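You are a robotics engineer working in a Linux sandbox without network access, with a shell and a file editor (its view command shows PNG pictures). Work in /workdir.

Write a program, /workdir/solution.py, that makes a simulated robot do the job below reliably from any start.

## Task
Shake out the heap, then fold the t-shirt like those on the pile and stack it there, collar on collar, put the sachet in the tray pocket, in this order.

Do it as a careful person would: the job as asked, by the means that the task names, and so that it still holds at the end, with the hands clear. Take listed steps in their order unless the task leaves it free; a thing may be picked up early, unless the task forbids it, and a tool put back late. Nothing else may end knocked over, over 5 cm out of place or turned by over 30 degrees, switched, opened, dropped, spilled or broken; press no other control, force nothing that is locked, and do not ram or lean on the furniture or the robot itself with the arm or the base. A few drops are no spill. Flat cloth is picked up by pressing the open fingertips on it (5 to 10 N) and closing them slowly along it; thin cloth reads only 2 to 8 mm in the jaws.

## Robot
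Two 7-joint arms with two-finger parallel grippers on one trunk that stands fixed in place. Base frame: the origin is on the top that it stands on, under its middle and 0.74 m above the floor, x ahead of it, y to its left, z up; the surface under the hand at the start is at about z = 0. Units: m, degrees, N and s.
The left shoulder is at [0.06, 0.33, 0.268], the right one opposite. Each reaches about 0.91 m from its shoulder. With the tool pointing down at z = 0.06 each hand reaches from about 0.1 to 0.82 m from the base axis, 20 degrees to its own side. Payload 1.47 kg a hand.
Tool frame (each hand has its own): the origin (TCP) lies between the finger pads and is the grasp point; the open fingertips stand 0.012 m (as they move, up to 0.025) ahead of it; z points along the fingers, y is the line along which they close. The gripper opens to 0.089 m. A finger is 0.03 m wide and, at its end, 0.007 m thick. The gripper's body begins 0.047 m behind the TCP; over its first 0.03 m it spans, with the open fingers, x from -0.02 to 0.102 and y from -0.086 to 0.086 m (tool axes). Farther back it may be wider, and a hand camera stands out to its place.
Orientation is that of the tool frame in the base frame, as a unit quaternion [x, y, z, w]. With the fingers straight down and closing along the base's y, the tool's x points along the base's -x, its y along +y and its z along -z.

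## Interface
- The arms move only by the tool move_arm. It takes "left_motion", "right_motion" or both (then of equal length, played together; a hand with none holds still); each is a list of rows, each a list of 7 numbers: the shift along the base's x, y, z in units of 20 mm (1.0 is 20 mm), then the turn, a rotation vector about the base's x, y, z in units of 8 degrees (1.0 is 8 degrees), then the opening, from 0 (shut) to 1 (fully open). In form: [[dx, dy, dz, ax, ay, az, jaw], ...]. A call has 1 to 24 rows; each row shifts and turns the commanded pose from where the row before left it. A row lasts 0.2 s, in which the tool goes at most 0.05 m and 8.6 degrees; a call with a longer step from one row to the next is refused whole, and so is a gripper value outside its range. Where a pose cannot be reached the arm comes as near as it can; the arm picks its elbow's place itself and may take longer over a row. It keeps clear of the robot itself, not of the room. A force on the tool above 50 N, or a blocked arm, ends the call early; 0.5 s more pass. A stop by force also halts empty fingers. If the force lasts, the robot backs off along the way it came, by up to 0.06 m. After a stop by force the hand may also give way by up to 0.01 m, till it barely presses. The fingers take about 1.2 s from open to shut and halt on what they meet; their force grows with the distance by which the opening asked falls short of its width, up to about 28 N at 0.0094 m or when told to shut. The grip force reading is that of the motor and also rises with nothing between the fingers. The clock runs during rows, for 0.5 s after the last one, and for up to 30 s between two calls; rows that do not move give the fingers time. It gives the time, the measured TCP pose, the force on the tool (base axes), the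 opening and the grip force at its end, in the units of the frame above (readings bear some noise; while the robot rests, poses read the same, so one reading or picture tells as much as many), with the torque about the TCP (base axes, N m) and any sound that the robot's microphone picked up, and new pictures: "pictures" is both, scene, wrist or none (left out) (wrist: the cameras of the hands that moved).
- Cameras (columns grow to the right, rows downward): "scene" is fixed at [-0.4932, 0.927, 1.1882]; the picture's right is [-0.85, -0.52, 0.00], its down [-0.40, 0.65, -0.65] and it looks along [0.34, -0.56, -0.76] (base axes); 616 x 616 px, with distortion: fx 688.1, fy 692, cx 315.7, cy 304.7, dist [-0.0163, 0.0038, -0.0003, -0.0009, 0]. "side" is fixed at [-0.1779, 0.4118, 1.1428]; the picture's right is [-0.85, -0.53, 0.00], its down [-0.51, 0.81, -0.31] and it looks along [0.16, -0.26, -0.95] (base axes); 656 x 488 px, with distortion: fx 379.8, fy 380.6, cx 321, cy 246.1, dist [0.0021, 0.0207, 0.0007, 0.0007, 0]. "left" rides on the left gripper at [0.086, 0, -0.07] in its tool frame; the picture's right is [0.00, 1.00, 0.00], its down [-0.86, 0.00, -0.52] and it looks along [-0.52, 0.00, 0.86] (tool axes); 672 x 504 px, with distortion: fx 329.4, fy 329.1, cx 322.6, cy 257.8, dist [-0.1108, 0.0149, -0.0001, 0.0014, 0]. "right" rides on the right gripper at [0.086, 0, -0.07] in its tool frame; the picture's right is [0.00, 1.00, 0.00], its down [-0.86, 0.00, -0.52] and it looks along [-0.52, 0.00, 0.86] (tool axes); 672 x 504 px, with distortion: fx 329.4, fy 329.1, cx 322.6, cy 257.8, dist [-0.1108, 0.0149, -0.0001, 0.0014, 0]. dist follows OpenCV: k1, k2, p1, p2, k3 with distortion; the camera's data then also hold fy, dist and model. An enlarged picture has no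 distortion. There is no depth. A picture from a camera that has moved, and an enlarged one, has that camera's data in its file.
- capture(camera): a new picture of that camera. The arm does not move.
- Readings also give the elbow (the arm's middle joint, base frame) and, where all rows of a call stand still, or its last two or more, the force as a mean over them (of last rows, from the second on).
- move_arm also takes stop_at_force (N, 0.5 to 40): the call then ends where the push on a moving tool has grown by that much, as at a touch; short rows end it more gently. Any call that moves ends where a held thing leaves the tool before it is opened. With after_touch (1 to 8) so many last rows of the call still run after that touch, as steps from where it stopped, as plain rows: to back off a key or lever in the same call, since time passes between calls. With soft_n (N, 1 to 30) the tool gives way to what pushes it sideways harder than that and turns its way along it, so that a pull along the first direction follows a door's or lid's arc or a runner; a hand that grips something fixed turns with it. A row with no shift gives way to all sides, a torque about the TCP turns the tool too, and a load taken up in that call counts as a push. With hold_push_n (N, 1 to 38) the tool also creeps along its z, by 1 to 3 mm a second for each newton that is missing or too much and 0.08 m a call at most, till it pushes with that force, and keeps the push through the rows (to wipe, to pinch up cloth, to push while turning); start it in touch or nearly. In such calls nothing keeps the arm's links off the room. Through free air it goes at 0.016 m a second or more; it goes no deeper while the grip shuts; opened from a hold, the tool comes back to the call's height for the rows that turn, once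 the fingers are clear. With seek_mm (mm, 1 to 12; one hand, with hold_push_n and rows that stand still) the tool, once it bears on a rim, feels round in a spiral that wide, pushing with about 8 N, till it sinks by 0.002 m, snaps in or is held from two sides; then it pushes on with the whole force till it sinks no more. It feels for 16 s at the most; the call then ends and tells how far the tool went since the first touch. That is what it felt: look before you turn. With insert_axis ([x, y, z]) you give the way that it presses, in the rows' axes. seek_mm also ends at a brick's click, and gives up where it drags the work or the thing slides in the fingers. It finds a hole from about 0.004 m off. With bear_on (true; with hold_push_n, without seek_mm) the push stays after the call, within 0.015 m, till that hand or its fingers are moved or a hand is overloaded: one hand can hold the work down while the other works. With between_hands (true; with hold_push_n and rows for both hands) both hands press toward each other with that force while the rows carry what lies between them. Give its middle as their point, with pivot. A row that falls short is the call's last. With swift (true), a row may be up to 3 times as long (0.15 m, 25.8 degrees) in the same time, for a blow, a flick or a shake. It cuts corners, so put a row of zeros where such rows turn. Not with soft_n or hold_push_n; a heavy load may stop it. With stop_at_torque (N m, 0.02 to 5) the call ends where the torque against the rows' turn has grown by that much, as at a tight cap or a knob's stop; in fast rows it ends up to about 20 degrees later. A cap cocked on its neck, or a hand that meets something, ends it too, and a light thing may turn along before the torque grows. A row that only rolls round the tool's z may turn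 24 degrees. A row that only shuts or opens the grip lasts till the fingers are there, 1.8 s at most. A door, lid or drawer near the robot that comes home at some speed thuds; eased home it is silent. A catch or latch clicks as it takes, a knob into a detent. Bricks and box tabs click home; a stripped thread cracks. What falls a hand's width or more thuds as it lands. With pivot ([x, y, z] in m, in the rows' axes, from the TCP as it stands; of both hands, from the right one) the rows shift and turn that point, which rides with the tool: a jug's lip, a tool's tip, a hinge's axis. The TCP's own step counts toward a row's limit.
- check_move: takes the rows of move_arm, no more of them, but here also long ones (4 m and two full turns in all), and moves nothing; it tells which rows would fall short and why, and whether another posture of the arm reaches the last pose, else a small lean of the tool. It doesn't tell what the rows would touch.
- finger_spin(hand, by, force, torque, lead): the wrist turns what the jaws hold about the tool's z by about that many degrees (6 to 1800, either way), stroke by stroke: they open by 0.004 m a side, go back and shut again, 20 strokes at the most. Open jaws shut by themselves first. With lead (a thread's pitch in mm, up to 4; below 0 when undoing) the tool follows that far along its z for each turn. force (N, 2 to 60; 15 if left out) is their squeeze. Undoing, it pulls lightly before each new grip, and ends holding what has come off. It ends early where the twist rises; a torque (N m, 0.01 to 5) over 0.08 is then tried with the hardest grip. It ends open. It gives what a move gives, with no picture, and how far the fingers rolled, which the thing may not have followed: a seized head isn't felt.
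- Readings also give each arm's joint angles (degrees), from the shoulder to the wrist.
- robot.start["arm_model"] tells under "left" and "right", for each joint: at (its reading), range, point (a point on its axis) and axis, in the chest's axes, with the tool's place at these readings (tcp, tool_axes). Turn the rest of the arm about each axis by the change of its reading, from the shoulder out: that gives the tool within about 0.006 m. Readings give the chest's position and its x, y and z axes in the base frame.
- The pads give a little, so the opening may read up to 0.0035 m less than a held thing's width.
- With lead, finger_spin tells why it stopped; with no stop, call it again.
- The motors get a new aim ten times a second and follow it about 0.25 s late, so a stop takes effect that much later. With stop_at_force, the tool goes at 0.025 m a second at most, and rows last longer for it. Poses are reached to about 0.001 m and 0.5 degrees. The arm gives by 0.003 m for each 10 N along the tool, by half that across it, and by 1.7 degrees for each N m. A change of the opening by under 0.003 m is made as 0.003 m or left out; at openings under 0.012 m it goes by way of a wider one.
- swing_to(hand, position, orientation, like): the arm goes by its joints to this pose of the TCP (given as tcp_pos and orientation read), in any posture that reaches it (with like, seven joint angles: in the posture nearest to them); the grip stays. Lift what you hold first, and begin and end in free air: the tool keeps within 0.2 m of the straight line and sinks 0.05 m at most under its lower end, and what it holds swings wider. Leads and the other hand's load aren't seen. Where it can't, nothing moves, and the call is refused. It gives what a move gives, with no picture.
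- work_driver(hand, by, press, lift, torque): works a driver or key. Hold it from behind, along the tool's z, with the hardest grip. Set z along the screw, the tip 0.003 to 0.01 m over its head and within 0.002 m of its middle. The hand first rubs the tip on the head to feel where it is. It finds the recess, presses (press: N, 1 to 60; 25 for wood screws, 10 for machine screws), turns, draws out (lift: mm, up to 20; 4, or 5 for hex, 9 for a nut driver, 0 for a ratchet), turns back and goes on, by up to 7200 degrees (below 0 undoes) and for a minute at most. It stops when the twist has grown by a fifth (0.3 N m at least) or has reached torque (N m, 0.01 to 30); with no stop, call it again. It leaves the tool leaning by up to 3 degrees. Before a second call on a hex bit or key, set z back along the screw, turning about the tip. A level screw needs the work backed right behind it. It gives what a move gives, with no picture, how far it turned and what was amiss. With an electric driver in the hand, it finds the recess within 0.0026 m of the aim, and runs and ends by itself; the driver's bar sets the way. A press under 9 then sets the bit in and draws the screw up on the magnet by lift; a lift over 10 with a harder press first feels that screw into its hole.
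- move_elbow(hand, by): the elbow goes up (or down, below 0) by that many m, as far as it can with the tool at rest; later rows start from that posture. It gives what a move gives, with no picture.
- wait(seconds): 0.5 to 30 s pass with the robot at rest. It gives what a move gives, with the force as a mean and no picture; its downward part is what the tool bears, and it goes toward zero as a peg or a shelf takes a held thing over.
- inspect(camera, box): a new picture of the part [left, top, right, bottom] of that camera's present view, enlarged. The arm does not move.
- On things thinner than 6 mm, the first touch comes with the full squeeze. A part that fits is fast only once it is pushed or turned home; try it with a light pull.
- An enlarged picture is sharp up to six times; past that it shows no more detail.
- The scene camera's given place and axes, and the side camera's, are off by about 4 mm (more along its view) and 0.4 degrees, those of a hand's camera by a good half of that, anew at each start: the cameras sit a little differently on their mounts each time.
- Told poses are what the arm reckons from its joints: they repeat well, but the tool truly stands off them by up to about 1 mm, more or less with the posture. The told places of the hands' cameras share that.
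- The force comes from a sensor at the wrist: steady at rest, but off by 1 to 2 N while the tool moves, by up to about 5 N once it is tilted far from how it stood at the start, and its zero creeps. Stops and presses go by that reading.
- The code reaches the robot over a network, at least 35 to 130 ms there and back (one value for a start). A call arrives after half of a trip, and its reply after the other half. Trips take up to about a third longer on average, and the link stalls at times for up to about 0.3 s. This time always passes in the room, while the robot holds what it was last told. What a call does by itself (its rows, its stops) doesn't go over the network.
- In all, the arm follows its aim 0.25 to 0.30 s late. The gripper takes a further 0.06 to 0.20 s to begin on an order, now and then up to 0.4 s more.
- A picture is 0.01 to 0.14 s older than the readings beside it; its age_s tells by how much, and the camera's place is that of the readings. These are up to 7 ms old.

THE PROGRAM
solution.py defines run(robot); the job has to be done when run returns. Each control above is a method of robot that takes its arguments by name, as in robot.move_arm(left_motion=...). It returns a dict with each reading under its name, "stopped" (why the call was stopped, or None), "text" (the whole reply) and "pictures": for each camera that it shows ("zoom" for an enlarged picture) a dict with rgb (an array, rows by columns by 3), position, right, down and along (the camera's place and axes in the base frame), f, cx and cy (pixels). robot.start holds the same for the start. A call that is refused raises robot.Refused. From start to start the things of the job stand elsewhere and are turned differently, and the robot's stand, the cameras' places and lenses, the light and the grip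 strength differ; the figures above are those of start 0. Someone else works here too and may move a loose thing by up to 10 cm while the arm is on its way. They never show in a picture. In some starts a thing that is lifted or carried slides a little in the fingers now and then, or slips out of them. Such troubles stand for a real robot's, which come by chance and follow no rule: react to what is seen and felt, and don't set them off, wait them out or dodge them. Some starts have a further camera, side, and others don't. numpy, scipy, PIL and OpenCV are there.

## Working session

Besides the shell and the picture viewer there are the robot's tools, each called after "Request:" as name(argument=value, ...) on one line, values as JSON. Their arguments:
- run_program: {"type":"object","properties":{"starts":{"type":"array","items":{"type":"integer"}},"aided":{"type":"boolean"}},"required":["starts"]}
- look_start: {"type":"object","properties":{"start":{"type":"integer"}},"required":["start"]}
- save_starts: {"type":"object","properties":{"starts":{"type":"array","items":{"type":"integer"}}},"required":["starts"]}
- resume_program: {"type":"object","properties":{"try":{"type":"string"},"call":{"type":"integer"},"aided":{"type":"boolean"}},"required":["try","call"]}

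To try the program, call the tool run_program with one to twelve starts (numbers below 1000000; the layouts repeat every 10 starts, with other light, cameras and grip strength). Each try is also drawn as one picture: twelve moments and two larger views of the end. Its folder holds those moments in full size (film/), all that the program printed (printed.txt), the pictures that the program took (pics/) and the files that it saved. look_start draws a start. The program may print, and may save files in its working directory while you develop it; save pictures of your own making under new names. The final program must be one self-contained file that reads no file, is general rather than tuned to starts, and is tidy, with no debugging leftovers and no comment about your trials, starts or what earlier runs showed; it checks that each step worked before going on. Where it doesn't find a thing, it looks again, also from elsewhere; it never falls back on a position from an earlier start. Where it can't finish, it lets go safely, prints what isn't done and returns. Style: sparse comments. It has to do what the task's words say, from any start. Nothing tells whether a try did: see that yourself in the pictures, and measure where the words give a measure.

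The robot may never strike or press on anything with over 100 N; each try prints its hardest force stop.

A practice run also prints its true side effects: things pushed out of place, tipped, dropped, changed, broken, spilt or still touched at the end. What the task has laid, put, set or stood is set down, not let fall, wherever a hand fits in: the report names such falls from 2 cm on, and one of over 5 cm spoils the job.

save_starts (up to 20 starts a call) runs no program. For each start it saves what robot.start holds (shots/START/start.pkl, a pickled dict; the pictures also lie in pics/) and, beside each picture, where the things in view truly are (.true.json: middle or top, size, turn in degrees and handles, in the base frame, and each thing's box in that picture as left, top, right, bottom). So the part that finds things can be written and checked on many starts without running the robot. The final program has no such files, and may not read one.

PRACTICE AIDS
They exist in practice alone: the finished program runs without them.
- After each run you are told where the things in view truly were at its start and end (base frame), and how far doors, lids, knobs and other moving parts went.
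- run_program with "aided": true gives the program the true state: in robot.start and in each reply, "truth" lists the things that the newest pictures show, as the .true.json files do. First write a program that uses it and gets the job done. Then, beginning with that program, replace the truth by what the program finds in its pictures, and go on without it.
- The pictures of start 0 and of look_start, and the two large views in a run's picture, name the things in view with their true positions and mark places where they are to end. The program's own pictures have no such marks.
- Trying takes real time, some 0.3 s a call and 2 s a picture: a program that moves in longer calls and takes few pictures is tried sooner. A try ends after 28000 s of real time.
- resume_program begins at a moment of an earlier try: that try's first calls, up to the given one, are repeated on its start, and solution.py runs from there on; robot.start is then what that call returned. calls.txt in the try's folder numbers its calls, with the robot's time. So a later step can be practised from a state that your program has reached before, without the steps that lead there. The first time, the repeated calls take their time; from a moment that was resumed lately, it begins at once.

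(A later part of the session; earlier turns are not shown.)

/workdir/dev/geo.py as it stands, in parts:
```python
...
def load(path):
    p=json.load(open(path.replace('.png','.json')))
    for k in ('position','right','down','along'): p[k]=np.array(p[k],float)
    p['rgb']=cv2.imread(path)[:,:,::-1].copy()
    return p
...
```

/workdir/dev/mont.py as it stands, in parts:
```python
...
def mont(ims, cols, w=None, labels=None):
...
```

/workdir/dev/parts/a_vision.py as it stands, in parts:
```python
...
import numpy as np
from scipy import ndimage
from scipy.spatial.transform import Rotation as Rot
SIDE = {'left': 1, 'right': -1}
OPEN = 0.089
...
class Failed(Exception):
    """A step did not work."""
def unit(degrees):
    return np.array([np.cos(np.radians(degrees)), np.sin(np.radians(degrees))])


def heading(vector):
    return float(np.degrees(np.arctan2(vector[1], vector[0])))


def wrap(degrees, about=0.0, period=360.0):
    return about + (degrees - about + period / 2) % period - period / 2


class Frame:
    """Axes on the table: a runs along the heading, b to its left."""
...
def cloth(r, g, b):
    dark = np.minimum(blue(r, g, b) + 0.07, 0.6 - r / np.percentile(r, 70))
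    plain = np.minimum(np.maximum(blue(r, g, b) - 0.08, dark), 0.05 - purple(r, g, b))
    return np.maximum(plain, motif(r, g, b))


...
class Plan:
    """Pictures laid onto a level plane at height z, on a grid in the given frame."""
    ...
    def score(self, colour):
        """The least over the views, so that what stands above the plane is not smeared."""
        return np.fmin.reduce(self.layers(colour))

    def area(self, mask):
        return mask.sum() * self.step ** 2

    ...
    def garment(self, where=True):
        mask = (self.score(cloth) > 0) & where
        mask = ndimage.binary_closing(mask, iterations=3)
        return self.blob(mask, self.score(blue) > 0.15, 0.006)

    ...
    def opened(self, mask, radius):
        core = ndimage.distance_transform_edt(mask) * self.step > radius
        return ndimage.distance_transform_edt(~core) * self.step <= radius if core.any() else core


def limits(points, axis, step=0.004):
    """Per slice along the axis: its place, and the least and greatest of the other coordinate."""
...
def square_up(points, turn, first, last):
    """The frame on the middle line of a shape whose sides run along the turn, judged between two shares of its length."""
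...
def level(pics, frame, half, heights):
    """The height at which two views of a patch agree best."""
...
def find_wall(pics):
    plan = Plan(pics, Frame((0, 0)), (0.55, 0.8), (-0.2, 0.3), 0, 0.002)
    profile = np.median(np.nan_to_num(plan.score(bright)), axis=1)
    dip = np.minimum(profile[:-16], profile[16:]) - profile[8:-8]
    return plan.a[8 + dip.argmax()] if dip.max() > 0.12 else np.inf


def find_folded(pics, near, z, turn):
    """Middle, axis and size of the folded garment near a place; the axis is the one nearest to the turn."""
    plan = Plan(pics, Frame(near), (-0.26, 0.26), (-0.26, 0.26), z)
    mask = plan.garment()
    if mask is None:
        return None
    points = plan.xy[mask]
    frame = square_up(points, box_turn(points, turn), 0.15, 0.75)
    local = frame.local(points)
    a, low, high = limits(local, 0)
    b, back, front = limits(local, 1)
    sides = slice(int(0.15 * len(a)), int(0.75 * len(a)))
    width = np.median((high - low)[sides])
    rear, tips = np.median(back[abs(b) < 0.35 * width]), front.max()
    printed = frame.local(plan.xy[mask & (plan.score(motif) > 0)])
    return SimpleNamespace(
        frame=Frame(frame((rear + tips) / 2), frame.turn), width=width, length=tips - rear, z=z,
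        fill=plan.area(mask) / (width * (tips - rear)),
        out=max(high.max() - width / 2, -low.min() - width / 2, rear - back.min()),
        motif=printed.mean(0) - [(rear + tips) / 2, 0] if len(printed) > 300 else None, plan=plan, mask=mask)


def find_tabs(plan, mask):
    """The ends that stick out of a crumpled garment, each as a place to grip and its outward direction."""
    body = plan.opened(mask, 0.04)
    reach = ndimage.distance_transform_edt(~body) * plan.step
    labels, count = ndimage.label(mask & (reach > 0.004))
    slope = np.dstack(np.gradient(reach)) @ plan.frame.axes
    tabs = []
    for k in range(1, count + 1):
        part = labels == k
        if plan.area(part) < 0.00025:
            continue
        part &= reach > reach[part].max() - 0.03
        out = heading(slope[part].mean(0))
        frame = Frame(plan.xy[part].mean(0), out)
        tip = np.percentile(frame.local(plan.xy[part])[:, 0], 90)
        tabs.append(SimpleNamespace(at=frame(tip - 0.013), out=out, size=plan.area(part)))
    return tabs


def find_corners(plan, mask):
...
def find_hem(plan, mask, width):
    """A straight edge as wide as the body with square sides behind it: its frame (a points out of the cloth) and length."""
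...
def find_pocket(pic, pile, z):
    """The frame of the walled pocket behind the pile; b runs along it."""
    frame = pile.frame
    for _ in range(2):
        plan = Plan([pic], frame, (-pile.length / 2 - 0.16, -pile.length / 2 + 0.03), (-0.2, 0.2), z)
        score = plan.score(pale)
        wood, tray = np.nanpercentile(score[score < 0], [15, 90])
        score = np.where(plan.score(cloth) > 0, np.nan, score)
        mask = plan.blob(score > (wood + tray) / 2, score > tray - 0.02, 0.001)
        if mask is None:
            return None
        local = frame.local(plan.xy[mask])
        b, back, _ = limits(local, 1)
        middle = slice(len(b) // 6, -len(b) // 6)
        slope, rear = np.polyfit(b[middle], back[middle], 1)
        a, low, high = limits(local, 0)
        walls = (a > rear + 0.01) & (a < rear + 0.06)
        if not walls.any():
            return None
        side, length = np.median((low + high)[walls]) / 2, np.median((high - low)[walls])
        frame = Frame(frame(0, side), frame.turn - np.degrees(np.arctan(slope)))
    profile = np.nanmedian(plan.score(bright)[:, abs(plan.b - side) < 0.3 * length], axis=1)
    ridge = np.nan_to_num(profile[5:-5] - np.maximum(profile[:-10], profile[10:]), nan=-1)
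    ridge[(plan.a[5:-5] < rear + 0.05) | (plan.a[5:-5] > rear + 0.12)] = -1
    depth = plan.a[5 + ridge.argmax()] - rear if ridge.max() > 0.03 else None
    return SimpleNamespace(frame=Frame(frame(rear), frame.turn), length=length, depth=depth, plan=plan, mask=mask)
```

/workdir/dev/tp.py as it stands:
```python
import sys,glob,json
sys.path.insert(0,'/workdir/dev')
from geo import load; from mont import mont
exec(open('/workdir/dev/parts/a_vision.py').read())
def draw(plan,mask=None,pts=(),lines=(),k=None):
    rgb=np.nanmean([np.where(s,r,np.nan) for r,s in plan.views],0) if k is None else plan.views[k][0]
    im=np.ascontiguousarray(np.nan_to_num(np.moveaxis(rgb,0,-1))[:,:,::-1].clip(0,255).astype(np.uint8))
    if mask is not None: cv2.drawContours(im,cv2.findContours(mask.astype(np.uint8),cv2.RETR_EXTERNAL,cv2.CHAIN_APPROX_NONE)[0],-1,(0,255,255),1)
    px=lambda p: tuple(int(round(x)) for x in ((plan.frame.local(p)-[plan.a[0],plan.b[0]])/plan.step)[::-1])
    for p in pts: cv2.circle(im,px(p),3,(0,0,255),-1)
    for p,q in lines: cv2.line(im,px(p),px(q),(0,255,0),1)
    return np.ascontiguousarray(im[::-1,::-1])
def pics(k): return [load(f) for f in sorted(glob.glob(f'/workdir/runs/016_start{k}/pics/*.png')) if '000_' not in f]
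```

```bash
cd /workdir; python - <<'E'
p='dev/parts/a_vision.py'; s=open(p).read()
i=s.index("    profile = np.nanmedian(plan.score(bright)[:, abs(plan.b - side)")
s=s[:i]+'''    return SimpleNamespace(frame=Frame(frame(rear), frame.turn), length=length, plan=plan, mask=mask,
                           depth=np.median((front - back)[middle]))


def outline(plan, mask, frame):
    """The edges of a laid garment in a frame: side(a, sign) and end(b, sign), with its extent."""
    local = frame.local(plan.xy[mask])
    a, right, left = limits(local, 0)
    b, back, front = limits(local, 1)
    return SimpleNamespace(
        frame=frame, points=local, plan=plan, mask=mask, hem=np.median(front[abs(b) < 0.07]), neck=back[abs(b) < 0.08].min(),
        side=lambda at, sign: sign * np.interp(at, a, left if sign > 0 else right),
        end=lambda at, sign: np.interp(at, b, front if sign > 0 else back))
'''
s=s.replace("b, back, _ = limits(local, 1)\n        middle","b, back, front = limits(local, 1)\n        middle")
open(p,'w').write(s)
E
cat > dev/parts/b_arms.py <<'E'


# ---------------------------------------------------------------- arms

def tool(yaw, pitch=0.0, roll=0.0):
    """Fingers down, closing across the yaw, camera behind it; pitch and roll tip the fingers along and across the yaw."""
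    return Rot.from_euler('ZYX', [yaw, -pitch, roll], degrees=True) * Rot.from_quat([0, 1, 0, 0])


class Chain:
    """Kinematics of one arm, used to choose its posture."""

    def __init__(self, start, hand):
        model, chest = start['arm_model'][hand], np.array(start['chest position'])
        self.rest, self.range, self.side = np.array(model['at']), np.array(model['range']), SIDE[hand]
        self.points, self.tcp = np.array(model['point']) + chest, np.array(model['tcp']) + chest
        self.axes = np.array(model['axis']) / np.linalg.norm(model['axis'], axis=1)[:, None]
        self.tool = Rot.from_matrix(np.array(model['tool_axes']).T).as_matrix()

    def forward(self, joints):
        turn, shift, points, axes = np.eye(3), np.zeros(3), [], []
        steps = Rot.from_rotvec(self.axes * np.radians(joints - self.rest)[:, None]).as_matrix()
        for point, axis, step in zip(self.points, self.axes, steps):
            points.append(turn @ point + shift)
            axes.append(turn @ axis)
            shift, turn = shift + turn @ (point - step @ point), turn @ step
        return turn @ self.tcp + shift, turn @ self.tool, np.array(points), np.array(axes)

    def solve(self, position, orientation, swivel=0.0):
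        """Elbow-up joint angles for a pose, and by how much they miss it."""
        goal, found = orientation.as_matrix(), []
        bearing = -self.side * heading(position - 0.2 * goal[:, 2] - self.points[0])
        for roll in (0, -120, 120):
            joints = np.array([bearing, -10, 0, 110, 0, 70, roll])
            for _ in range(60):
                tcp, turn, points, axes = self.forward(joints)
                error = np.r_[position - tcp, 0.3 * Rot.from_matrix(goal @ turn.T).as_rotvec(),
                              0.01 * np.radians(swivel - joints[2])]
                jacobian = np.vstack([np.cross(axes, tcp - points).T, 0.3 * axes.T, 0.01 * np.eye(7)[2]])
                step = np.degrees(np.linalg.solve(jacobian.T @ jacobian + 1e-5 * np.eye(7), jacobian.T @ error))
                step *= min(1, 20 / (abs(step).max() + 1e-9))
                joints = np.clip(joints + step, self.range[:, 0] + 2, self.range[:, 1] - 2)
                if abs(step).max() < 0.02:
                    break
            found.append((joints, np.linalg.norm(error[:6])))
        return min(found, key=lambda f: f[1] + 2e-6 * abs(f[0][[4, 6]]).sum())


class Arms:
    def __init__(self, robot):
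        self.robot, self.now = robot, robot.start
        start = robot.start
        if 'arm_model' not in start: start = pickle.load(open('/workdir/shots/4/start.pkl', 'rb'))  #dbg
        self.chains = {hand: Chain(start, hand) for hand in SIDE}
        self.jaw = {hand: self.width(hand) for hand in SIDE}

    def call(self, name, **arguments):
        t0 = time.time()  #dbg
        reply = getattr(self.robot, name)(**arguments)
        trace(name, arguments, reply, time.time() - t0)  #dbg
        if 'left_tcp_pos' in reply:
            self.now = reply
        return reply

    def position(self, hand):
        return np.array(self.now[hand + '_tcp_pos'])

    def orientation(self, hand):
        return Rot.from_quat(self.now[hand + '_orientation'])

    def width(self, hand):
        return self.now[hand + '_gripper_width']

    def holds(self, hand):
        return self.width(hand) > self.jaw[hand] + 0.0015

    def check_hold(self, hands):
        for hand in hands:
            if not self.holds(hand):
                raise Failed(f'the {hand} hand holds nothing')

    def play(self, rows, **options):
        """Rows of (shift in m, turn in degrees, opening in m) for each hand; gives why they were stopped, if so."""
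        for first in range(0, len(next(iter(rows.values()))), 24):
            motion = {hand + '_motion': (np.array(r[first:first + 24]) / [0.02, 0.02, 0.02, 8, 8, 8, OPEN]).clip(
                [-99] * 6 + [0], [99] * 6 + [1]).tolist() for hand, r in rows.items()}
            stopped = self.call('move_arm', **motion, pictures='none', **options)['stopped']
            for hand in rows:
                self.jaw[hand] = motion[hand + '_motion'][-1][6] * OPEN
            if stopped:
                return stopped
        return None

    def plan(self, paths, speed, turn):
        """Rows through each hand's way points (position, orientation, opening); what is None or left out stays."""
        here = {hand: (self.position(hand), self.orientation(hand), self.jaw[hand]) for hand in paths}
        rows = {hand: [] for hand in paths}
        for points in zip(*paths.values()):
            there = {hand: tuple(old if new is None else new for old, new in zip(here[hand], (*point, None, None)))
                     for hand, point in zip(paths, points)}
            steps = {hand: np.r_[there[hand][0] - np.array(here[hand][0]),
                                 (there[hand][1] * here[hand][1].inv()).as_rotvec(degrees=True)] for hand in paths}
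            seconds = max(max(np.linalg.norm(s[:3]) / speed, np.linalg.norm(s[3:]) / turn) for s in steps.values())
            count = max(1, int(np.ceil(seconds / 0.2)))
            for hand in paths:
                rows[hand] += [[*steps[hand] / count, jaw] for jaw in np.linspace(here[hand][2], there[hand][2], count + 1)[1:]]
            here = there
        return rows, {hand: here[hand][0] for hand in paths}

    def go(self, paths, speed=0.24, turn=42, **options):
        rows, ends = self.plan(paths, speed, turn)
        stopped = self.play(rows, **options)
        if stopped and 'stop_at_force' in options and 'force' in stopped:
            return True
        if stopped:
            raise Failed(stopped)
        if any(np.linalg.norm(self.position(hand) - ends[hand]) > 0.015 for hand in paths):
            raise Failed('a hand fell short of its place')
        return False

    def can_go(self, hand, path):
        rows = (np.array(self.plan({hand: path}, 2.0, 600)[0][hand]) / [0.02, 0.02, 0.02, 8, 8, 8, OPEN]).clip(
            [-99] * 6 + [0], [99] * 6 + [1])
        return 'every row is in reach' in self.call('check_move', **{hand + '_motion': rows.tolist()})['text']

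    def reaches(self, hand, position, orientation):
        return self.chains[hand].solve(np.array(position), orientation)[1] < 0.002

    def swing(self, hand, position, orientation, swivel=0.0):
        position = np.array(position, float)
        if np.linalg.norm(position - self.position(hand)) + (orientation * self.orientation(hand).inv()).magnitude() < 0.01:
            return
        joints = self.chains[hand].solve(position, orientation, swivel)[0]
        try:
            reply = self.call('swing_to', hand=hand, position=position.tolist(), orientation=orientation.as_quat().tolist(),
                              like=joints.tolist())
        except self.robot.Refused as refusal:
            log('refused', hand, position, refusal)  #dbg
            raise Failed(f'no way for the {hand} arm: {refusal}') from None
        if reply['stopped']:
            raise Failed(reply['stopped'])

    def swing_all(self, poses):
        try:
            for hand in poses:
                self.swing(hand, *poses[hand])
        except Failed:
            for hand in reversed(poses):
                self.swing(hand, *poses[hand])

    @staticmethod
    def viewpoint(target, distance, yaw=180, tilt=0):
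        """The pose in which the hand's camera looks at the target, tipped from straight down toward the yaw."""
        orientation = tool(yaw, tilt - 31.2)
        return np.array(target) - orientation.apply(np.array([-0.518, 0, 0.855]) * distance + [0.086, 0, -0.07]), orientation

    def picture(self, hand):
        return dict(self.call('capture', camera=hand)['pictures'][hand], holding=self.jaw[hand] < OPEN - 0.005)

    def look(self, hand, *view):
        self.swing(hand, *self.viewpoint(*view))
        return self.picture(hand)

    def rise(self, hands=tuple(SIDE), height=0.16):
        """Straight up, then open and back from the wall."""
        paths = {}
        for hand in hands:
            x, y, z = self.position(hand)
            paths[hand] = [([x, y, max(z, height - 0.05)],), ([min(x, 0.5), y, max(z, height)], None, OPEN)]
        self.go(paths)

    def pinch(self, grips, opening=0.045, keep=1.0, floor=0.0, swivel=None):
        """Picks up cloth with each hand at (place, direction into the cloth, yaw).

        With keep at 1 the inner finger stays where it is and the outer one gathers the edge toward it.
        """
        turns = {hand: tool(yaw, 0, 3 * np.sin(np.radians(inward - yaw))) for hand, (_, inward, yaw) in grips.items()}
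        self.swing_all({hand: ([min(at[0], 0.54), at[1], floor + 0.15], turns[hand], (swivel or {}).get(hand, 0))
                        for hand, (at, _, _) in grips.items()})
        self.go({hand: [([*at, floor + 0.085], turns[hand], opening), ([*at, floor + 0.031],)] for hand, (at, _, _) in grips.items()})
        rows = {}
        for hand, (_, inward, _) in grips.items():
            step = unit(inward) * max(keep * (opening - 0.004) / 12, 0.0002)
            rows[hand] = ([[0] * 6 + [opening]] * 2 + [[*step, 0, 0, 0, 0, jaw] for jaw in np.linspace(opening, 0, 7)[1:]]
                          + [[0] * 7])
        stopped = self.play(rows, hold_push_n=6)
        if stopped:
            raise Failed(stopped)
        self.check_hold(grips)

    def release(self, slides, opening=0.018, top=0.0):
        """Opens a little and draws the fingers out level, which smooths the gathered cloth."""
        self.go({hand: [(None, None, opening)] for hand in slides})
        self.go({hand: [(self.position(hand) + slide,)] for hand, slide in slides.items()}, speed=0.08)
        self.rise(slides, top + 0.16)
E
cat > dev/parts/c_job.py <<'E'


# ---------------------------------------------------------------- the job

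MIDDLE = 0.03
OUTSIDE = {'left': 270, 'right': 90}


class Job:
    def __init__(self, robot):
        self.arms = Arms(robot)
        self.wall = self.pile = None

    def overview(self):
        self.arms.swing_all({hand: self.arms.viewpoint([0.34, MIDDLE + 0.13 * side, 0], 0.52) for hand, side in SIDE.items()})
        return [self.arms.picture(hand) for hand in SIDE]

    def see_shirt(self, z=0.004, pics=None):
        plan = Plan(pics or self.overview(), Frame((0, 0)), (0.09, 0.76), (-0.5, 0.56), z)
        mask = plan.garment((abs(self.pile.frame.local(plan.xy)) > 0.16).any(-1))
        if mask is None:
            raise Failed('the t-shirt is not in sight')
        return plan, mask

    def see_pile(self, near):
        for _ in range(3):
            pics = [self.arms.look('left', [*near, 0.04], 0.38, 180, 8)]
            pile = find_folded(pics, near, 0.04, 0)
            if pile is None:
                return None
            near, off = pile.frame.origin, np.linalg.norm(pile.frame.origin - near)
            if off < 0.04:
                break
        pics.append(self.arms.look('left', [*near, 0.04], 0.36, 180, 35))
        z = level(pics, pile.frame, (0.09, 0.07), np.arange(0.01, 0.13, 0.002))
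        pile = find_folded(pics[:1], near, z - 0.006, 0)
        show('pile', pile.plan, pile.mask, [pile.frame(0)], [(pile.frame(-0.1), pile.frame(0.1))], vars(pile))  #dbg
        pile.z = z + 0.006
        return pile if pile.fill > 0.85 else None

    def survey(self):
        self.wall = min(find_wall(self.overview()), 0.72)
        log('wall', self.wall)  #dbg
        for near in ((0.17, 0.55), (0.35, 0.65), (0.2, 0.75), (0.42, 0.42)):
            self.pile = self.see_pile(np.array(near))
            if self.pile:
                return
        raise Failed('no pile of folded shirts is in sight')

    # ------------------------------------------------------------ shaking out

    def lift_and_lay(self, yaws, end, slide):
        """Hangs the shirt between the hands, shakes it, and lays it down away from the robot."""
        arms = self.arms

        def pair(x, z, span):
            return {hand: ([x, MIDDLE + side * span / 2, z], tool(yaws[hand])) for hand, side in SIDE.items()}

        def through(*places, **options):
            stopped = arms.go({hand: [pair(*place)[hand] for place in places] for hand in SIDE}, **options)
            arms.check_hold(SIDE)
            return stopped

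        def stretch():
            through((0.26, 0.5, 0.62), speed=0.05, stop_at_force=3)
            return arms.position('left')[1] - arms.position('right')[1]

        self.raise_pair(yaws, 0.26, 0.5)
        span = stretch()
        through((0.26, 0.5, span - 0.04))
        stopped = arms.play({hand: [[0, 0, dz, 0, 0, 0, 0] for dz in (-0.09, 0.09) * 2] for hand in SIDE}, swift=True)
        if stopped:
            raise Failed(stopped)
        span = stretch() - 0.012
        log('span', span)  #dbg
        path = [(0.15, 0.47), (0.19, 0.41), (0.30, 0.29), (0.55, 0.055), (0.585, 0.036)]
        through(*[(x + end - 0.585, z, span) for x, z in path])
        arms.release({hand: slide(hand) for hand in SIDE}, 0.015)

    def raise_pair(self, yaws, x, z):
        """Lifts two gripped points at a steady distance and turns their line across the robot."""
        arms = self.arms
        left, right = arms.position('left')[:2], arms.position('right')[:2]
        span, turn = np.linalg.norm(left - right), wrap(heading(left - right), 90)
        paths = {hand: [] for hand in SIDE}
        for share, height in ((0.1, 0.1), (0.4, 0.22), (0.7, 0.3), (0.9, 0.37), (1, z)):
            middle = (1 - share) * (left + right) / 2 + share * np.array([x, MIDDLE])
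            for hand, side in SIDE.items():
                start = wrap(heading(-arms.orientation(hand).apply([1, 0, 0])), yaws[hand] + turn - 90)
                at = middle + side * span / 2 * unit(turn + share * (90 - turn))
                paths[hand].append(([*at, height], tool(start + share * (yaws[hand] - start))))
        arms.go(paths)
        arms.check_hold(SIDE)

    def spread_by_ends(self, plan, mask):
        middle = plan.xy[mask].mean(0)
        hand = 'left' if middle[1] > MIDDLE else 'right'
        plan, mask = self.see_shirt(0.012, [self.arms.look(hand, [min(middle[0], 0.36), max(middle[1], -0.24), 0], 0.5)])
        tabs = sorted(find_tabs(plan, mask), key=lambda tab: -tab.at[1])
        show('heap', plan, mask, [t.at for t in tabs], [(t.at - 0.0225 * unit(t.out), t.at + 0.0225 * unit(t.out)) for t in tabs], [vars(t) for t in tabs])  #dbg
        if len(tabs) < 2:
            raise Failed('the heap shows no two ends')
        ends = {'right': tabs[-1], 'left': tabs[0]}
        yaws = {'left': wrap(ends['left'].out + 90, 200, 180), 'right': wrap(ends['right'].out + 90, 180, 180)}
        if ends['right'].at[1] < -0.3:
            yaws['right'] = max(yaws['right'], 190)
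        self.arms.pinch({hand: (tab.at, tab.out + 180, yaws[hand]) for hand, tab in ends.items()}, keep=0)
        self.lift_and_lay({'left': 180, 'right': 180}, self.wall - 0.145, lambda hand: [0, SIDE[hand] * 0.04, -0.004])

    def spread_by_hem(self, hem, face_up):
        turn = wrap(hem.frame.turn + 180 * face_up)
        if abs(turn) > 105:
            raise Failed('the shirt lies the wrong way round')
        flip = -1 if face_up else 1
        self.arms.pinch({hand: (hem.frame(-0.012, flip * side * (hem.span / 2 - 0.018)), hem.frame.turn + 180, OUTSIDE[hand] + turn)
                         for hand, side in SIDE.items()}, keep=0)
        self.lift_and_lay(OUTSIDE, self.wall - 0.125, lambda hand: [0.042, 0, -0.004])

    def lies_flat(self, plan, mask, hem):
        """The shirt's outline, if it lies spread on its chest with the hem away from the robot."""
        if abs(wrap(hem.frame.turn)) > 12:
            return None
        flat = outline(plan, mask, square_up(plan.xy[mask], hem.frame.turn, 0.55, 0.95))
        body = flat.hem - np.arange(0.02, 0.24, 0.01)
        sides = np.array([flat.side(body, sign) for sign in (1, -1)])
        shoulders = [flat.end(sign * 0.12, -1) - flat.neck for sign in (1, -1)]
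        sleeves = [flat.side(flat.hem - np.arange(0.25, 0.38, 0.01), sign).max() for sign in (1, -1)]
        log('flat', dict(turn=flat.frame.turn, mid=flat.frame(flat.hem), length=flat.hem - flat.neck, lo=sides.min(1), hi=sides.max(1), shoulders=shoulders, sleeves=sleeves, area=plan.area(mask)))  #dbg
        good = (flat.hem - flat.neck > 1.86 * self.pile.length and np.ptp(sides) < 0.025 and max(shoulders) < 0.065
                and flat.frame(flat.hem)[0] > 0.56 and abs(flat.frame.origin[1] - MIDDLE) < 0.06)
        return flat if good else None

    def shake_out(self):
        for attempt in range(8):
            try:
                plan, mask = self.see_shirt()
                hem = find_hem(plan, mask, 1.75 * self.pile.width)
                face_up = plan.area(mask & (plan.score(motif) > 0)) > 0.0003
                show('spread', plan, mask, find_corners(plan, mask), [(hem.frame(0, -hem.span / 2), hem.frame(0, hem.span / 2))] if hem else [], [face_up, hem and vars(hem)])  #dbg
                flat = attempt and hem and not face_up and self.lies_flat(plan, mask, hem)
                if flat:
                    return flat
                if hem:
                    self.spread_by_hem(hem, face_up)
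                else:
                    self.spread_by_ends(plan, mask)
            except Failed as failure:
                print('Shaking out again:', failure)
                log('FAILED', failure)  #dbg
                raise  #dbg
                self.let_go()
        raise Failed('the t-shirt could not be spread flat')

    # ------------------------------------------------------------ folding

    def fold_side(self, shirt, sign):
        """Turns one side and its sleeve over the back."""
        arms, frame, half = self.arms, shirt.frame, self.pile.width / 2 + 0.002
        far, near = ('left', 'right') if sign > 0 else ('right', 'left')
        upper = shirt.points[shirt.points[:, 0] < shirt.hem - 0.24] * [1, sign]
        tip = np.percentile(upper[:, 1], 99.9)
        inner = {far: (shirt.hem - 0.025, shirt.side(shirt.hem - 0.025, sign) - 0.032),
                 near: (upper[upper[:, 1] > tip - 0.025, 0].mean(), tip - 0.036)}
        inward = frame.turn - sign * 90
        log('side', sign, inner)  #dbg
        arms.pinch({hand: (frame(a, sign * (v + 0.0225)), inward, frame.turn) for hand, (a, v) in inner.items()}, swivel={far: 30})
        paths = {}
        for hand, (a, v) in inner.items():
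            start, end = sign * frame.local(arms.position(hand)[:2])[1], 2 * half + 0.01 - v
            paths[hand] = [([*frame(a, sign * (start + end + (start - end) * np.cos(t)) / 2),
                             0.028 + 0.75 * (v - half) * np.sin(t) + 0.017 * t / np.pi], tool(frame.turn))
                           for t in np.linspace(0, np.pi, 7)[1:]]
        arms.go(paths, speed=0.15)
        arms.check_hold(paths)
        arms.release({hand: [*0.045 * unit(inward), -0.005] for hand in paths})
        shirt = outline(*self.see_shirt(0.008), frame)
        edge = shirt.side(np.linspace(shirt.hem - 0.02, shirt.neck + 0.07, 8), sign)
        show('side', shirt.plan, shirt.mask, [], [(frame(-0.25, sign * half), frame(0.25, sign * half))], edge - half)  #dbg
        if abs(edge - half).max() > 0.025:
            raise Failed('a side fold is not straight')
        return shirt

    def fold_across(self, strip):
        """Turns the collar half over the hem half."""
        arms = self.arms
        strip = outline(strip.plan, strip.mask, square_up(strip.points @ strip.frame.axes + strip.frame.origin, strip.frame.turn, 0.15, 0.95))
        frame, inner = strip.frame, strip.neck + 0.057
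        offset = self.pile.width / 2 - 0.024
        log('across', frame.turn, frame(strip.hem), frame(strip.neck))  #dbg
        arms.pinch({hand: (frame(inner - 0.0275, side * offset), frame.turn, OUTSIDE[hand] + frame.turn) for hand, side in SIDE.items()}, 0.055)
        end = inner + 2 * self.pile.length - 0.11
        paths = {}
        for hand, side in SIDE.items():
            start = frame.local(arms.position(hand)[:2])[0]
            paths[hand] = [([*frame((start + end + (start - end) * np.cos(t)) / 2, side * offset), 0.028 + 0.12 * np.sin(t) + 0.035 * t / np.pi],
                            tool(OUTSIDE[hand] + frame.turn, 0, side * 10 * t / np.pi)) for t in np.linspace(0, np.pi, 9)[1:]]
        arms.go(paths, speed=0.15)
        arms.check_hold(SIDE)
        arms.release({hand: [*0.05 * unit(frame.turn), -0.005] for hand in SIDE}, 0.022, 0.03)
        packet = find_folded(self.overview(), frame(strip.hem - 0.1), 0.015, frame.turn)
        show('packet', packet.plan, packet.mask, [packet.frame(0)], [(packet.frame(-0.1), packet.frame(0.1))], vars(packet))  #dbg
        return packet

    # ------------------------------------------------------------ stacking

    def stack(self, packet):
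        arms, pile = self.arms, self.pile
        trail = 0.165
        grip = packet.frame(-packet.length / 2 + 0.0105)
        arms.swing('right', [0.33, -0.25, 0.25], tool(90))
        arms.pinch({'left': (grip, packet.frame.turn, packet.frame.turn + 270)}, keep=0.3, floor=0.002)
        start = arms.position('left')[:2] + trail * unit(packet.frame.turn)
        goal = pile.frame(min(0.37, self.wall - 0.16 - pile.frame.origin[0]))
        pull = 0.9 * np.linalg.norm(goal - start)
        axle = CubicHermiteSpline([0, 1], [start, goal], [-pull * unit(packet.frame.turn), -pull * unit(pile.frame.turn)])
        path = []
        for t in (1 - np.cos(np.linspace(0, np.pi, 25)[1:])) / 2:
            way = wrap(heading(axle(t, 1)), 150)
            path.append(([*axle(t) + trail * unit(way), 0.045], tool(way + 90)))
        arms.go({'left': path}, speed=0.2)
        arms.check_hold(['left'])
        arms.swing('right', [0.40, 0.27, 0.30], tool(100, 20))
        show('tow', Plan([arms.picture('right')], pile.frame, (-0.15, 0.55), (-0.25, 0.25), 0.01), None, [], [(pile.frame(-0.1), pile.frame(0.5))], arms.position('left'))  #dbg
        front = pile.length / 2
        steps = [(front + 0.04, 0.065), (front - 0.01, 0.075), (-front + 0.055, 0.075), (-front + 0.025, 0.055), (-front + 0.02, 0.042)]
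        arms.go({'left': [([*pile.frame(a), pile.z + z], tool(pile.frame.turn + 270)) for a, z in steps]}, speed=0.12)
        arms.check_hold(['left'])
        arms.go({'left': [(None, None, 0.027)]})
        arms.rise(['left'], pile.z + 0.16)
        arms.swing('right', [0.33, -0.25, 0.25], tool(90))
        top = self.see_pile(pile.frame.origin)
        log('stacked', top and (pile.frame.local(top.frame.origin), top.frame.turn - pile.frame.turn, top.z))  #dbg
        self.pile = top or pile

    # ------------------------------------------------------------ the sachet

    def let_go(self):
        pass


def run(robot):
    job = Job(robot)
    job.survey()
    shirt = job.shake_out()
    for sign in (-1, 1):
        shirt = job.fold_side(shirt, sign)
    job.stack(job.fold_across(shirt))
E
sed -i 's/^from scipy import ndimage/from scipy import ndimage\nfrom scipy.interpolate import CubicHermiteSpline/' dev/parts/a_vision.py
cat > dev/parts/dbg.py <<'E'
import time, pickle, warnings
warnings.simplefilter('ignore')
np.set_printoptions(precision=3, suppress=True, linewidth=200)
COUNT = [0, 0]
def fmt(x):
    if isinstance(x, dict): return '{' + ', '.join(f'{k}: {fmt(v)}' for k, v in x.items() if k not in ('plan', 'mask', 'points', 'side', 'end')) + '}'
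    if isinstance(x, (list, tuple)): return '[' + ', '.join(map(fmt, x)) + ']'
    if isinstance(x, (float, np.floating)): return f'{x:.3f}'
    if isinstance(x, Frame): return f'F({x.origin} {x.turn:.1f})'
    return str(x)
def log(*a, name='log.txt'):
    for n in {name, 'trace.txt'}:
        with open(n, 'a') as f: print(f'@{COUNT[0]}', *map(fmt, a), file=f)
def trace(name, k, r, dt):
    COUNT[0] += 1
    msg = f"{name} t={r.get('t')} real={dt:.1f}" + (f" STOP={r['stopped'][:110]}" if r.get('stopped') else '') + (r['text'][:150] if name == 'check_move' else '')
    for h in ('left', 'right'):
        if 'left_tcp_pos' in r and (h + '_motion' in k or k.get('hand') == h):
            msg += f"\n     {h[0]} {r[h+'_tcp_pos']} w={r[h+'_gripper_width']} g={r[h+'_grip_force']} F={r[h+'_ft_force']} q={[round(q) for q in r[h+'_joint angles']]}"
    if r.get('sound'): msg += f" SOUND {r['sound']}"
    log(msg, name='trace.txt')
    if name == 'capture':
        for t in r.get('truth', []):
            if 'own_corners' in t: log('   TRUTH', {k: v for k, v in t.items() if k not in ('name', 'box')}, name='trace.txt')
def show(name, plan, mask=None, pts=(), lines=(), note=''):
    COUNT[1] += 1
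    rgb = np.nanmean([np.where(s, r, np.nan) for r, s in plan.views], 0)
    im = np.ascontiguousarray(np.nan_to_num(np.moveaxis(rgb, 0, -1))[:, :, ::-1].clip(0, 255).astype(np.uint8))
    if mask is not None: cv2.drawContours(im, cv2.findContours(mask.astype(np.uint8), cv2.RETR_EXTERNAL, cv2.CHAIN_APPROX_NONE)[0], -1, (0, 255, 255), 1)
    px = lambda p: tuple(int(round(x)) for x in ((plan.frame.local(p) - [plan.a[0], plan.b[0]]) / plan.step)[::-1])
    for p in pts: cv2.circle(im, px(p), 4, (0, 0, 255), -1)
    for p, q in lines: cv2.line(im, px(p), px(q), (0, 255, 0), 1)
    if mask is not None and mask.any():
        i, j = np.nonzero(mask); m = 45
        im = im[max(i.min() - m, 0):i.max() + m, max(j.min() - m, 0):j.max() + m]
    cv2.imwrite(f'd{COUNT[1]:02d}_{name}.jpg', im[::-1, ::-1])
    log(f'd{COUNT[1]:02d}', name, note)
E
cat > dev/build.py <<'E'
import sys,re
P='/workdir/dev/parts/'
a,b,c,d=(open(P+f).read() for f in ('a_vision.py','b_arms.py','c_job.py','dbg.py'))
mode=sys.argv[1]
if mode=='final':
    s=''.join(l for l in (a+b+c).splitlines(True) if not l.rstrip().endswith('#dbg'))
else:
    s=a+'\n'+d+b+c
    if len(sys.argv)>2: s+='\n\n'+open(sys.argv[2]).read()
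compile(s,'s','exec')
open('/workdir/solution.py','w').write(s); print(len(s.splitlines()),'lines')
E
python dev/build.py dev
cat > /tmp/t.py <<'E'
import warnings; warnings.simplefilter('ignore')
exec(open('/workdir/dev/tp.py').read()); exec(open('/workdir/dev/parts/b_arms.py').read())
import pickle
st=pickle.load(open('shots/4/start.pkl','rb')); C={h:Chain(st,h) for h in SIDE}
for y in (-0.13,-0.2,-0.24,-0.28):
  for x in (0.31,0.36):
    p,R=Arms.viewpoint([x,y,0],0.5); q,e=C['right'].solve(p,R); print(x,y,p.round(3),q.round(),round(e,4))
ims=[]
for k in range(20,30):
    P=pics(k)
    plan=Plan(P[1:2],Frame((0,0)),(0.16,0.52),(-0.44,-0.02),0.012)
    m=plan.garment(); T=find_tabs(plan,m)
    print(k,[(t.at.round(3).tolist(),round(t.out),round(float(t.size)*1e4,1)) for t in T])
    ims.append(draw(plan,m,[t.at for t in T],[(t.at-0.0225*unit(t.out),t.at+0.0225*unit(t.out)) for t in T]))
cv2.imwrite('/workdir/view/a.jpg',mont(ims,5,340))
E
python /tmp/t.py
```

```text
787 lines
0.31 -0.13 [ 0.273 -0.13   0.395] [ 65. -51.   0. 138. -29.  80.  67.] 0.0
0.36 -0.13 [ 0.323 -0.13   0.395] [ 53. -46.   0. 136. -26.  72.  58.] 0.0
0.31 -0.2 [ 0.273 -0.2    0.395] [ 55. -64.   0. 143. -25.  82.  54.] 0.0
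0.36 -0.2 [ 0.323 -0.2    0.395] [ 41. -57.   0. 142. -21.  72.  44.] 0.0
0.31 -0.24 [ 0.273 -0.24   0.395] [ 45. -70.   0. 146. -22.  82.  43.] 0.0
0.36 -0.24 [ 0.323 -0.24   0.395] [ 31. -62.   0. 145. -16.  71.  33.] 0.0
0.31 -0.28 [ 0.273 -0.28   0.395] [ 28. -76.   0. 148. -15.  80.  27.] 0.0
0.36 -0.28 [ 0.323 -0.28   0.395] [ 18. -66.   0. 146. -10.  70.  19.] 0.0
20 [([0.24, -0.274], -150, 2.9), ([0.25, -0.185], 159, 4.5), ([0.422, -0.284], 1, 9.7)]
21 [([0.239, -0.117], 164, 4.8), ([0.346, -0.271], -83, 4.6), ([0.427, -0.185], 5, 8.4)]
22 [([0.263, -0.148], 144, 4.6), ([0.303, -0.333], -105, 3.1), ([0.413, -0.279], -11, 8.8)]
23 [([0.24, -0.275], -155, 4.1), ([0.256, -0.192], 155, 4.5), ([0.422, -0.299], 0, 9.3)]
24 [([0.263, -0.087], 153, 4.9), ([0.343, -0.255], -93, 4.6), ([0.436, -0.183], -5, 7.5)]
25 [([0.278, -0.097], 149, 4.5), ([0.338, -0.274], -99, 4.1), ([0.44, -0.212], -11, 8.0)]
26 [([0.269, -0.123], 155, 4.7), ([0.35, -0.291], -91, 4.0), ([0.443, -0.218], -2, 7.4)]
27 [([0.283, -0.09], 145, 4.8), ([0.336, -0.267], -100, 4.2), ([0.438, -0.21], -14, 7.9)]
28 [([0.264, -0.104], 167, 4.8), ([0.378, -0.251], -81, 4.8), ([0.454, -0.16], 8, 7.7)]
29 [([0.269, -0.139], 172, 4.8), ([0.393, -0.276], -75, 4.0), ([0.462, -0.18], 13, 8.2)]
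```

View /workdir/view/a.jpg

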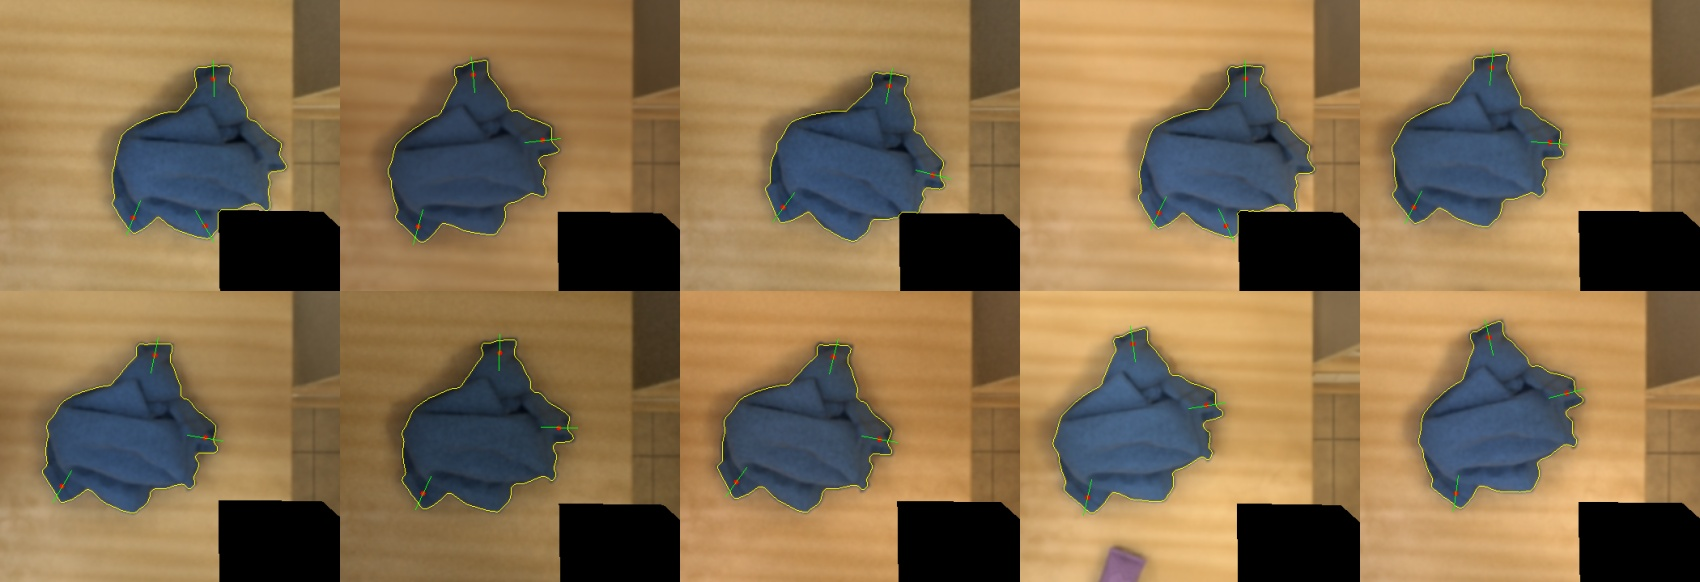

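```bash
cd /workdir; python - <<'E'
p='dev/parts/a_vision.py'; s=open(p).read()
s=s.replace("body = plan.opened(mask, 0.04)","body = plan.opened(mask, min(0.055, 0.85 * plan.step * ndimage.distance_transform_edt(mask).max()))")
s=s.replace("    slope = np.dstack(np.gradient(reach)) @ plan.frame.axes\n","")
s=s.replace("        out = heading(slope[part].mean(0))\n        frame = Frame(plan.xy[part].mean(0), out)\n","""        middle = plan.xy[part].mean(0)
        out = heading(middle - plan.xy[mask & (np.linalg.norm(plan.xy - middle, axis=2) < 0.08)].mean(0))
        frame = Frame(middle, out)
""")
open(p,'w').write(s)
E
python /tmp/t.py | tail -10
```

```text
20 [([0.24, -0.27], -168, 5.5), ([0.255, -0.184], 138, 9.0), ([0.275, -0.344], -132, 3.1), ([0.326, -0.356], -84, 4.1), ([0.421, -0.286], -4, 13.2)]
21 [([0.242, -0.117], 150, 7.9), ([0.245, -0.206], -159, 4.0), ([0.293, -0.263], -120, 3.6), ([0.347, -0.269], -70, 7.2), ([0.426, -0.185], 4, 12.1)]
22 [([0.237, -0.233], -178, 3.5), ([0.267, -0.149], 128, 8.5), ([0.306, -0.331], -97, 5.0), ([0.412, -0.28], -15, 13.1)]
23 [([0.242, -0.272], -171, 6.2), ([0.261, -0.191], 135, 9.1), ([0.274, -0.352], -136, 2.9), ([0.322, -0.366], -87, 3.8), ([0.421, -0.301], -7, 13.0)]
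24 [([0.255, -0.174], -168, 3.5), ([0.266, -0.087], 140, 8.5), ([0.294, -0.238], -129, 3.2), ([0.344, -0.253], -80, 7.0), ([0.435, -0.184], -6, 12.1)]
25 [([0.26, -0.184], -174, 3.2), ([0.281, -0.098], 134, 8.4), ([0.292, -0.252], -135, 2.8), ([0.34, -0.272], -88, 6.3), ([0.438, -0.211], -11, 12.6)]
26 [([0.262, -0.211], -167, 3.9), ([0.273, -0.123], 140, 8.6), ([0.301, -0.276], -128, 2.9), ([0.351, -0.29], -81, 5.9), ([0.442, -0.219], -4, 12.5)]
27 [([0.262, -0.174], -176, 3.7), ([0.286, -0.091], 131, 8.1), ([0.291, -0.243], -137, 2.7), ([0.337, -0.266], -90, 6.1), ([0.437, -0.21], -14, 12.2)]
28 [([0.267, -0.103], 153, 8.5), ([0.275, -0.191], -155, 3.9), ([0.327, -0.245], -117, 3.0), ([0.379, -0.25], -68, 6.9), ([0.453, -0.16], 7, 12.6)]
29 [([0.273, -0.138], 157, 8.1), ([0.287, -0.223], -151, 3.9), ([0.341, -0.275], -112, 2.7), ([0.393, -0.274], -65, 5.9), ([0.461, -0.181], 12, 12.2)]
```

View /workdir/view/a.jpg

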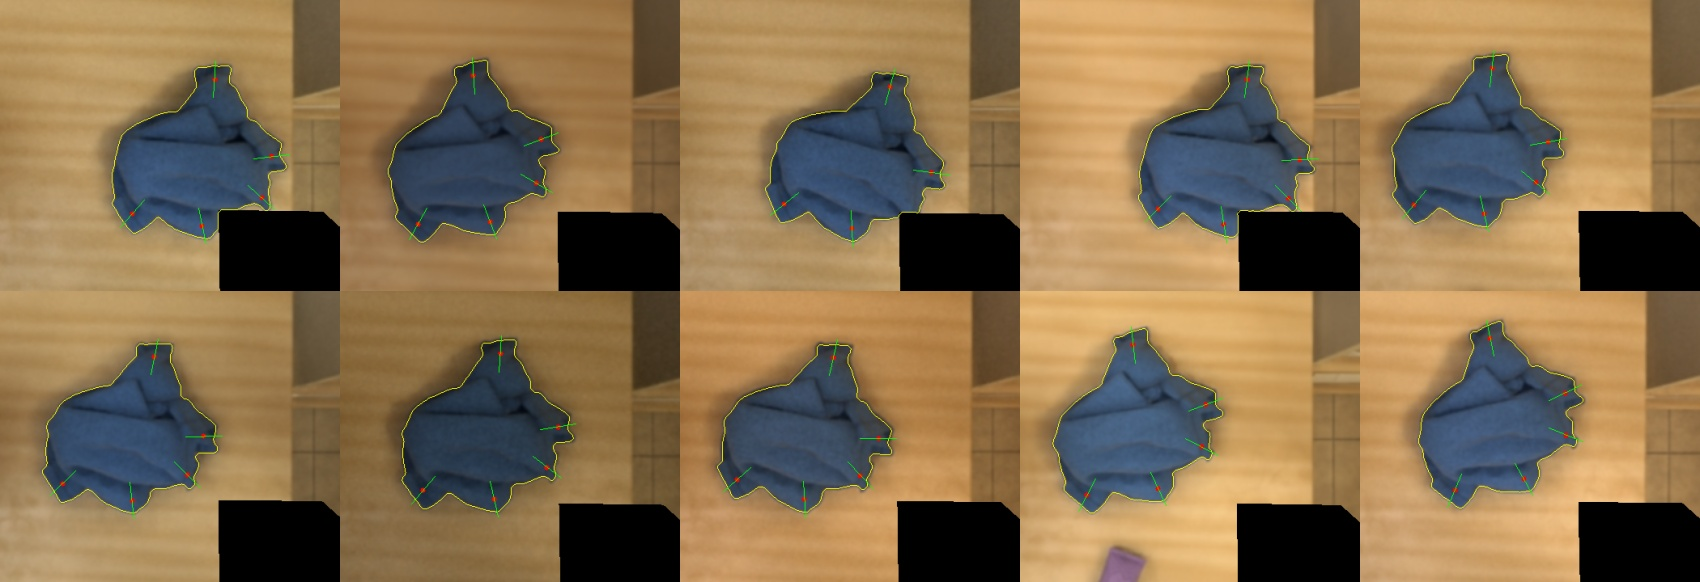

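```bash
cd /workdir; python - <<'E'
p='dev/parts/c_job.py'; s=open(p).read()
s=s.replace("tabs = sorted(find_tabs(plan, mask), key=lambda tab: -tab.at[1])","tabs = sorted(sorted(find_tabs(plan, mask), key=lambda tab: -tab.size)[:3], key=lambda tab: -tab.at[1])")
s=s.replace("max(middle[1], -0.24)","max(middle[1] - 0.03, -0.28)")
open(p,'w').write(s)
E
python dev/build.py dev
```

```text
787 lines
```

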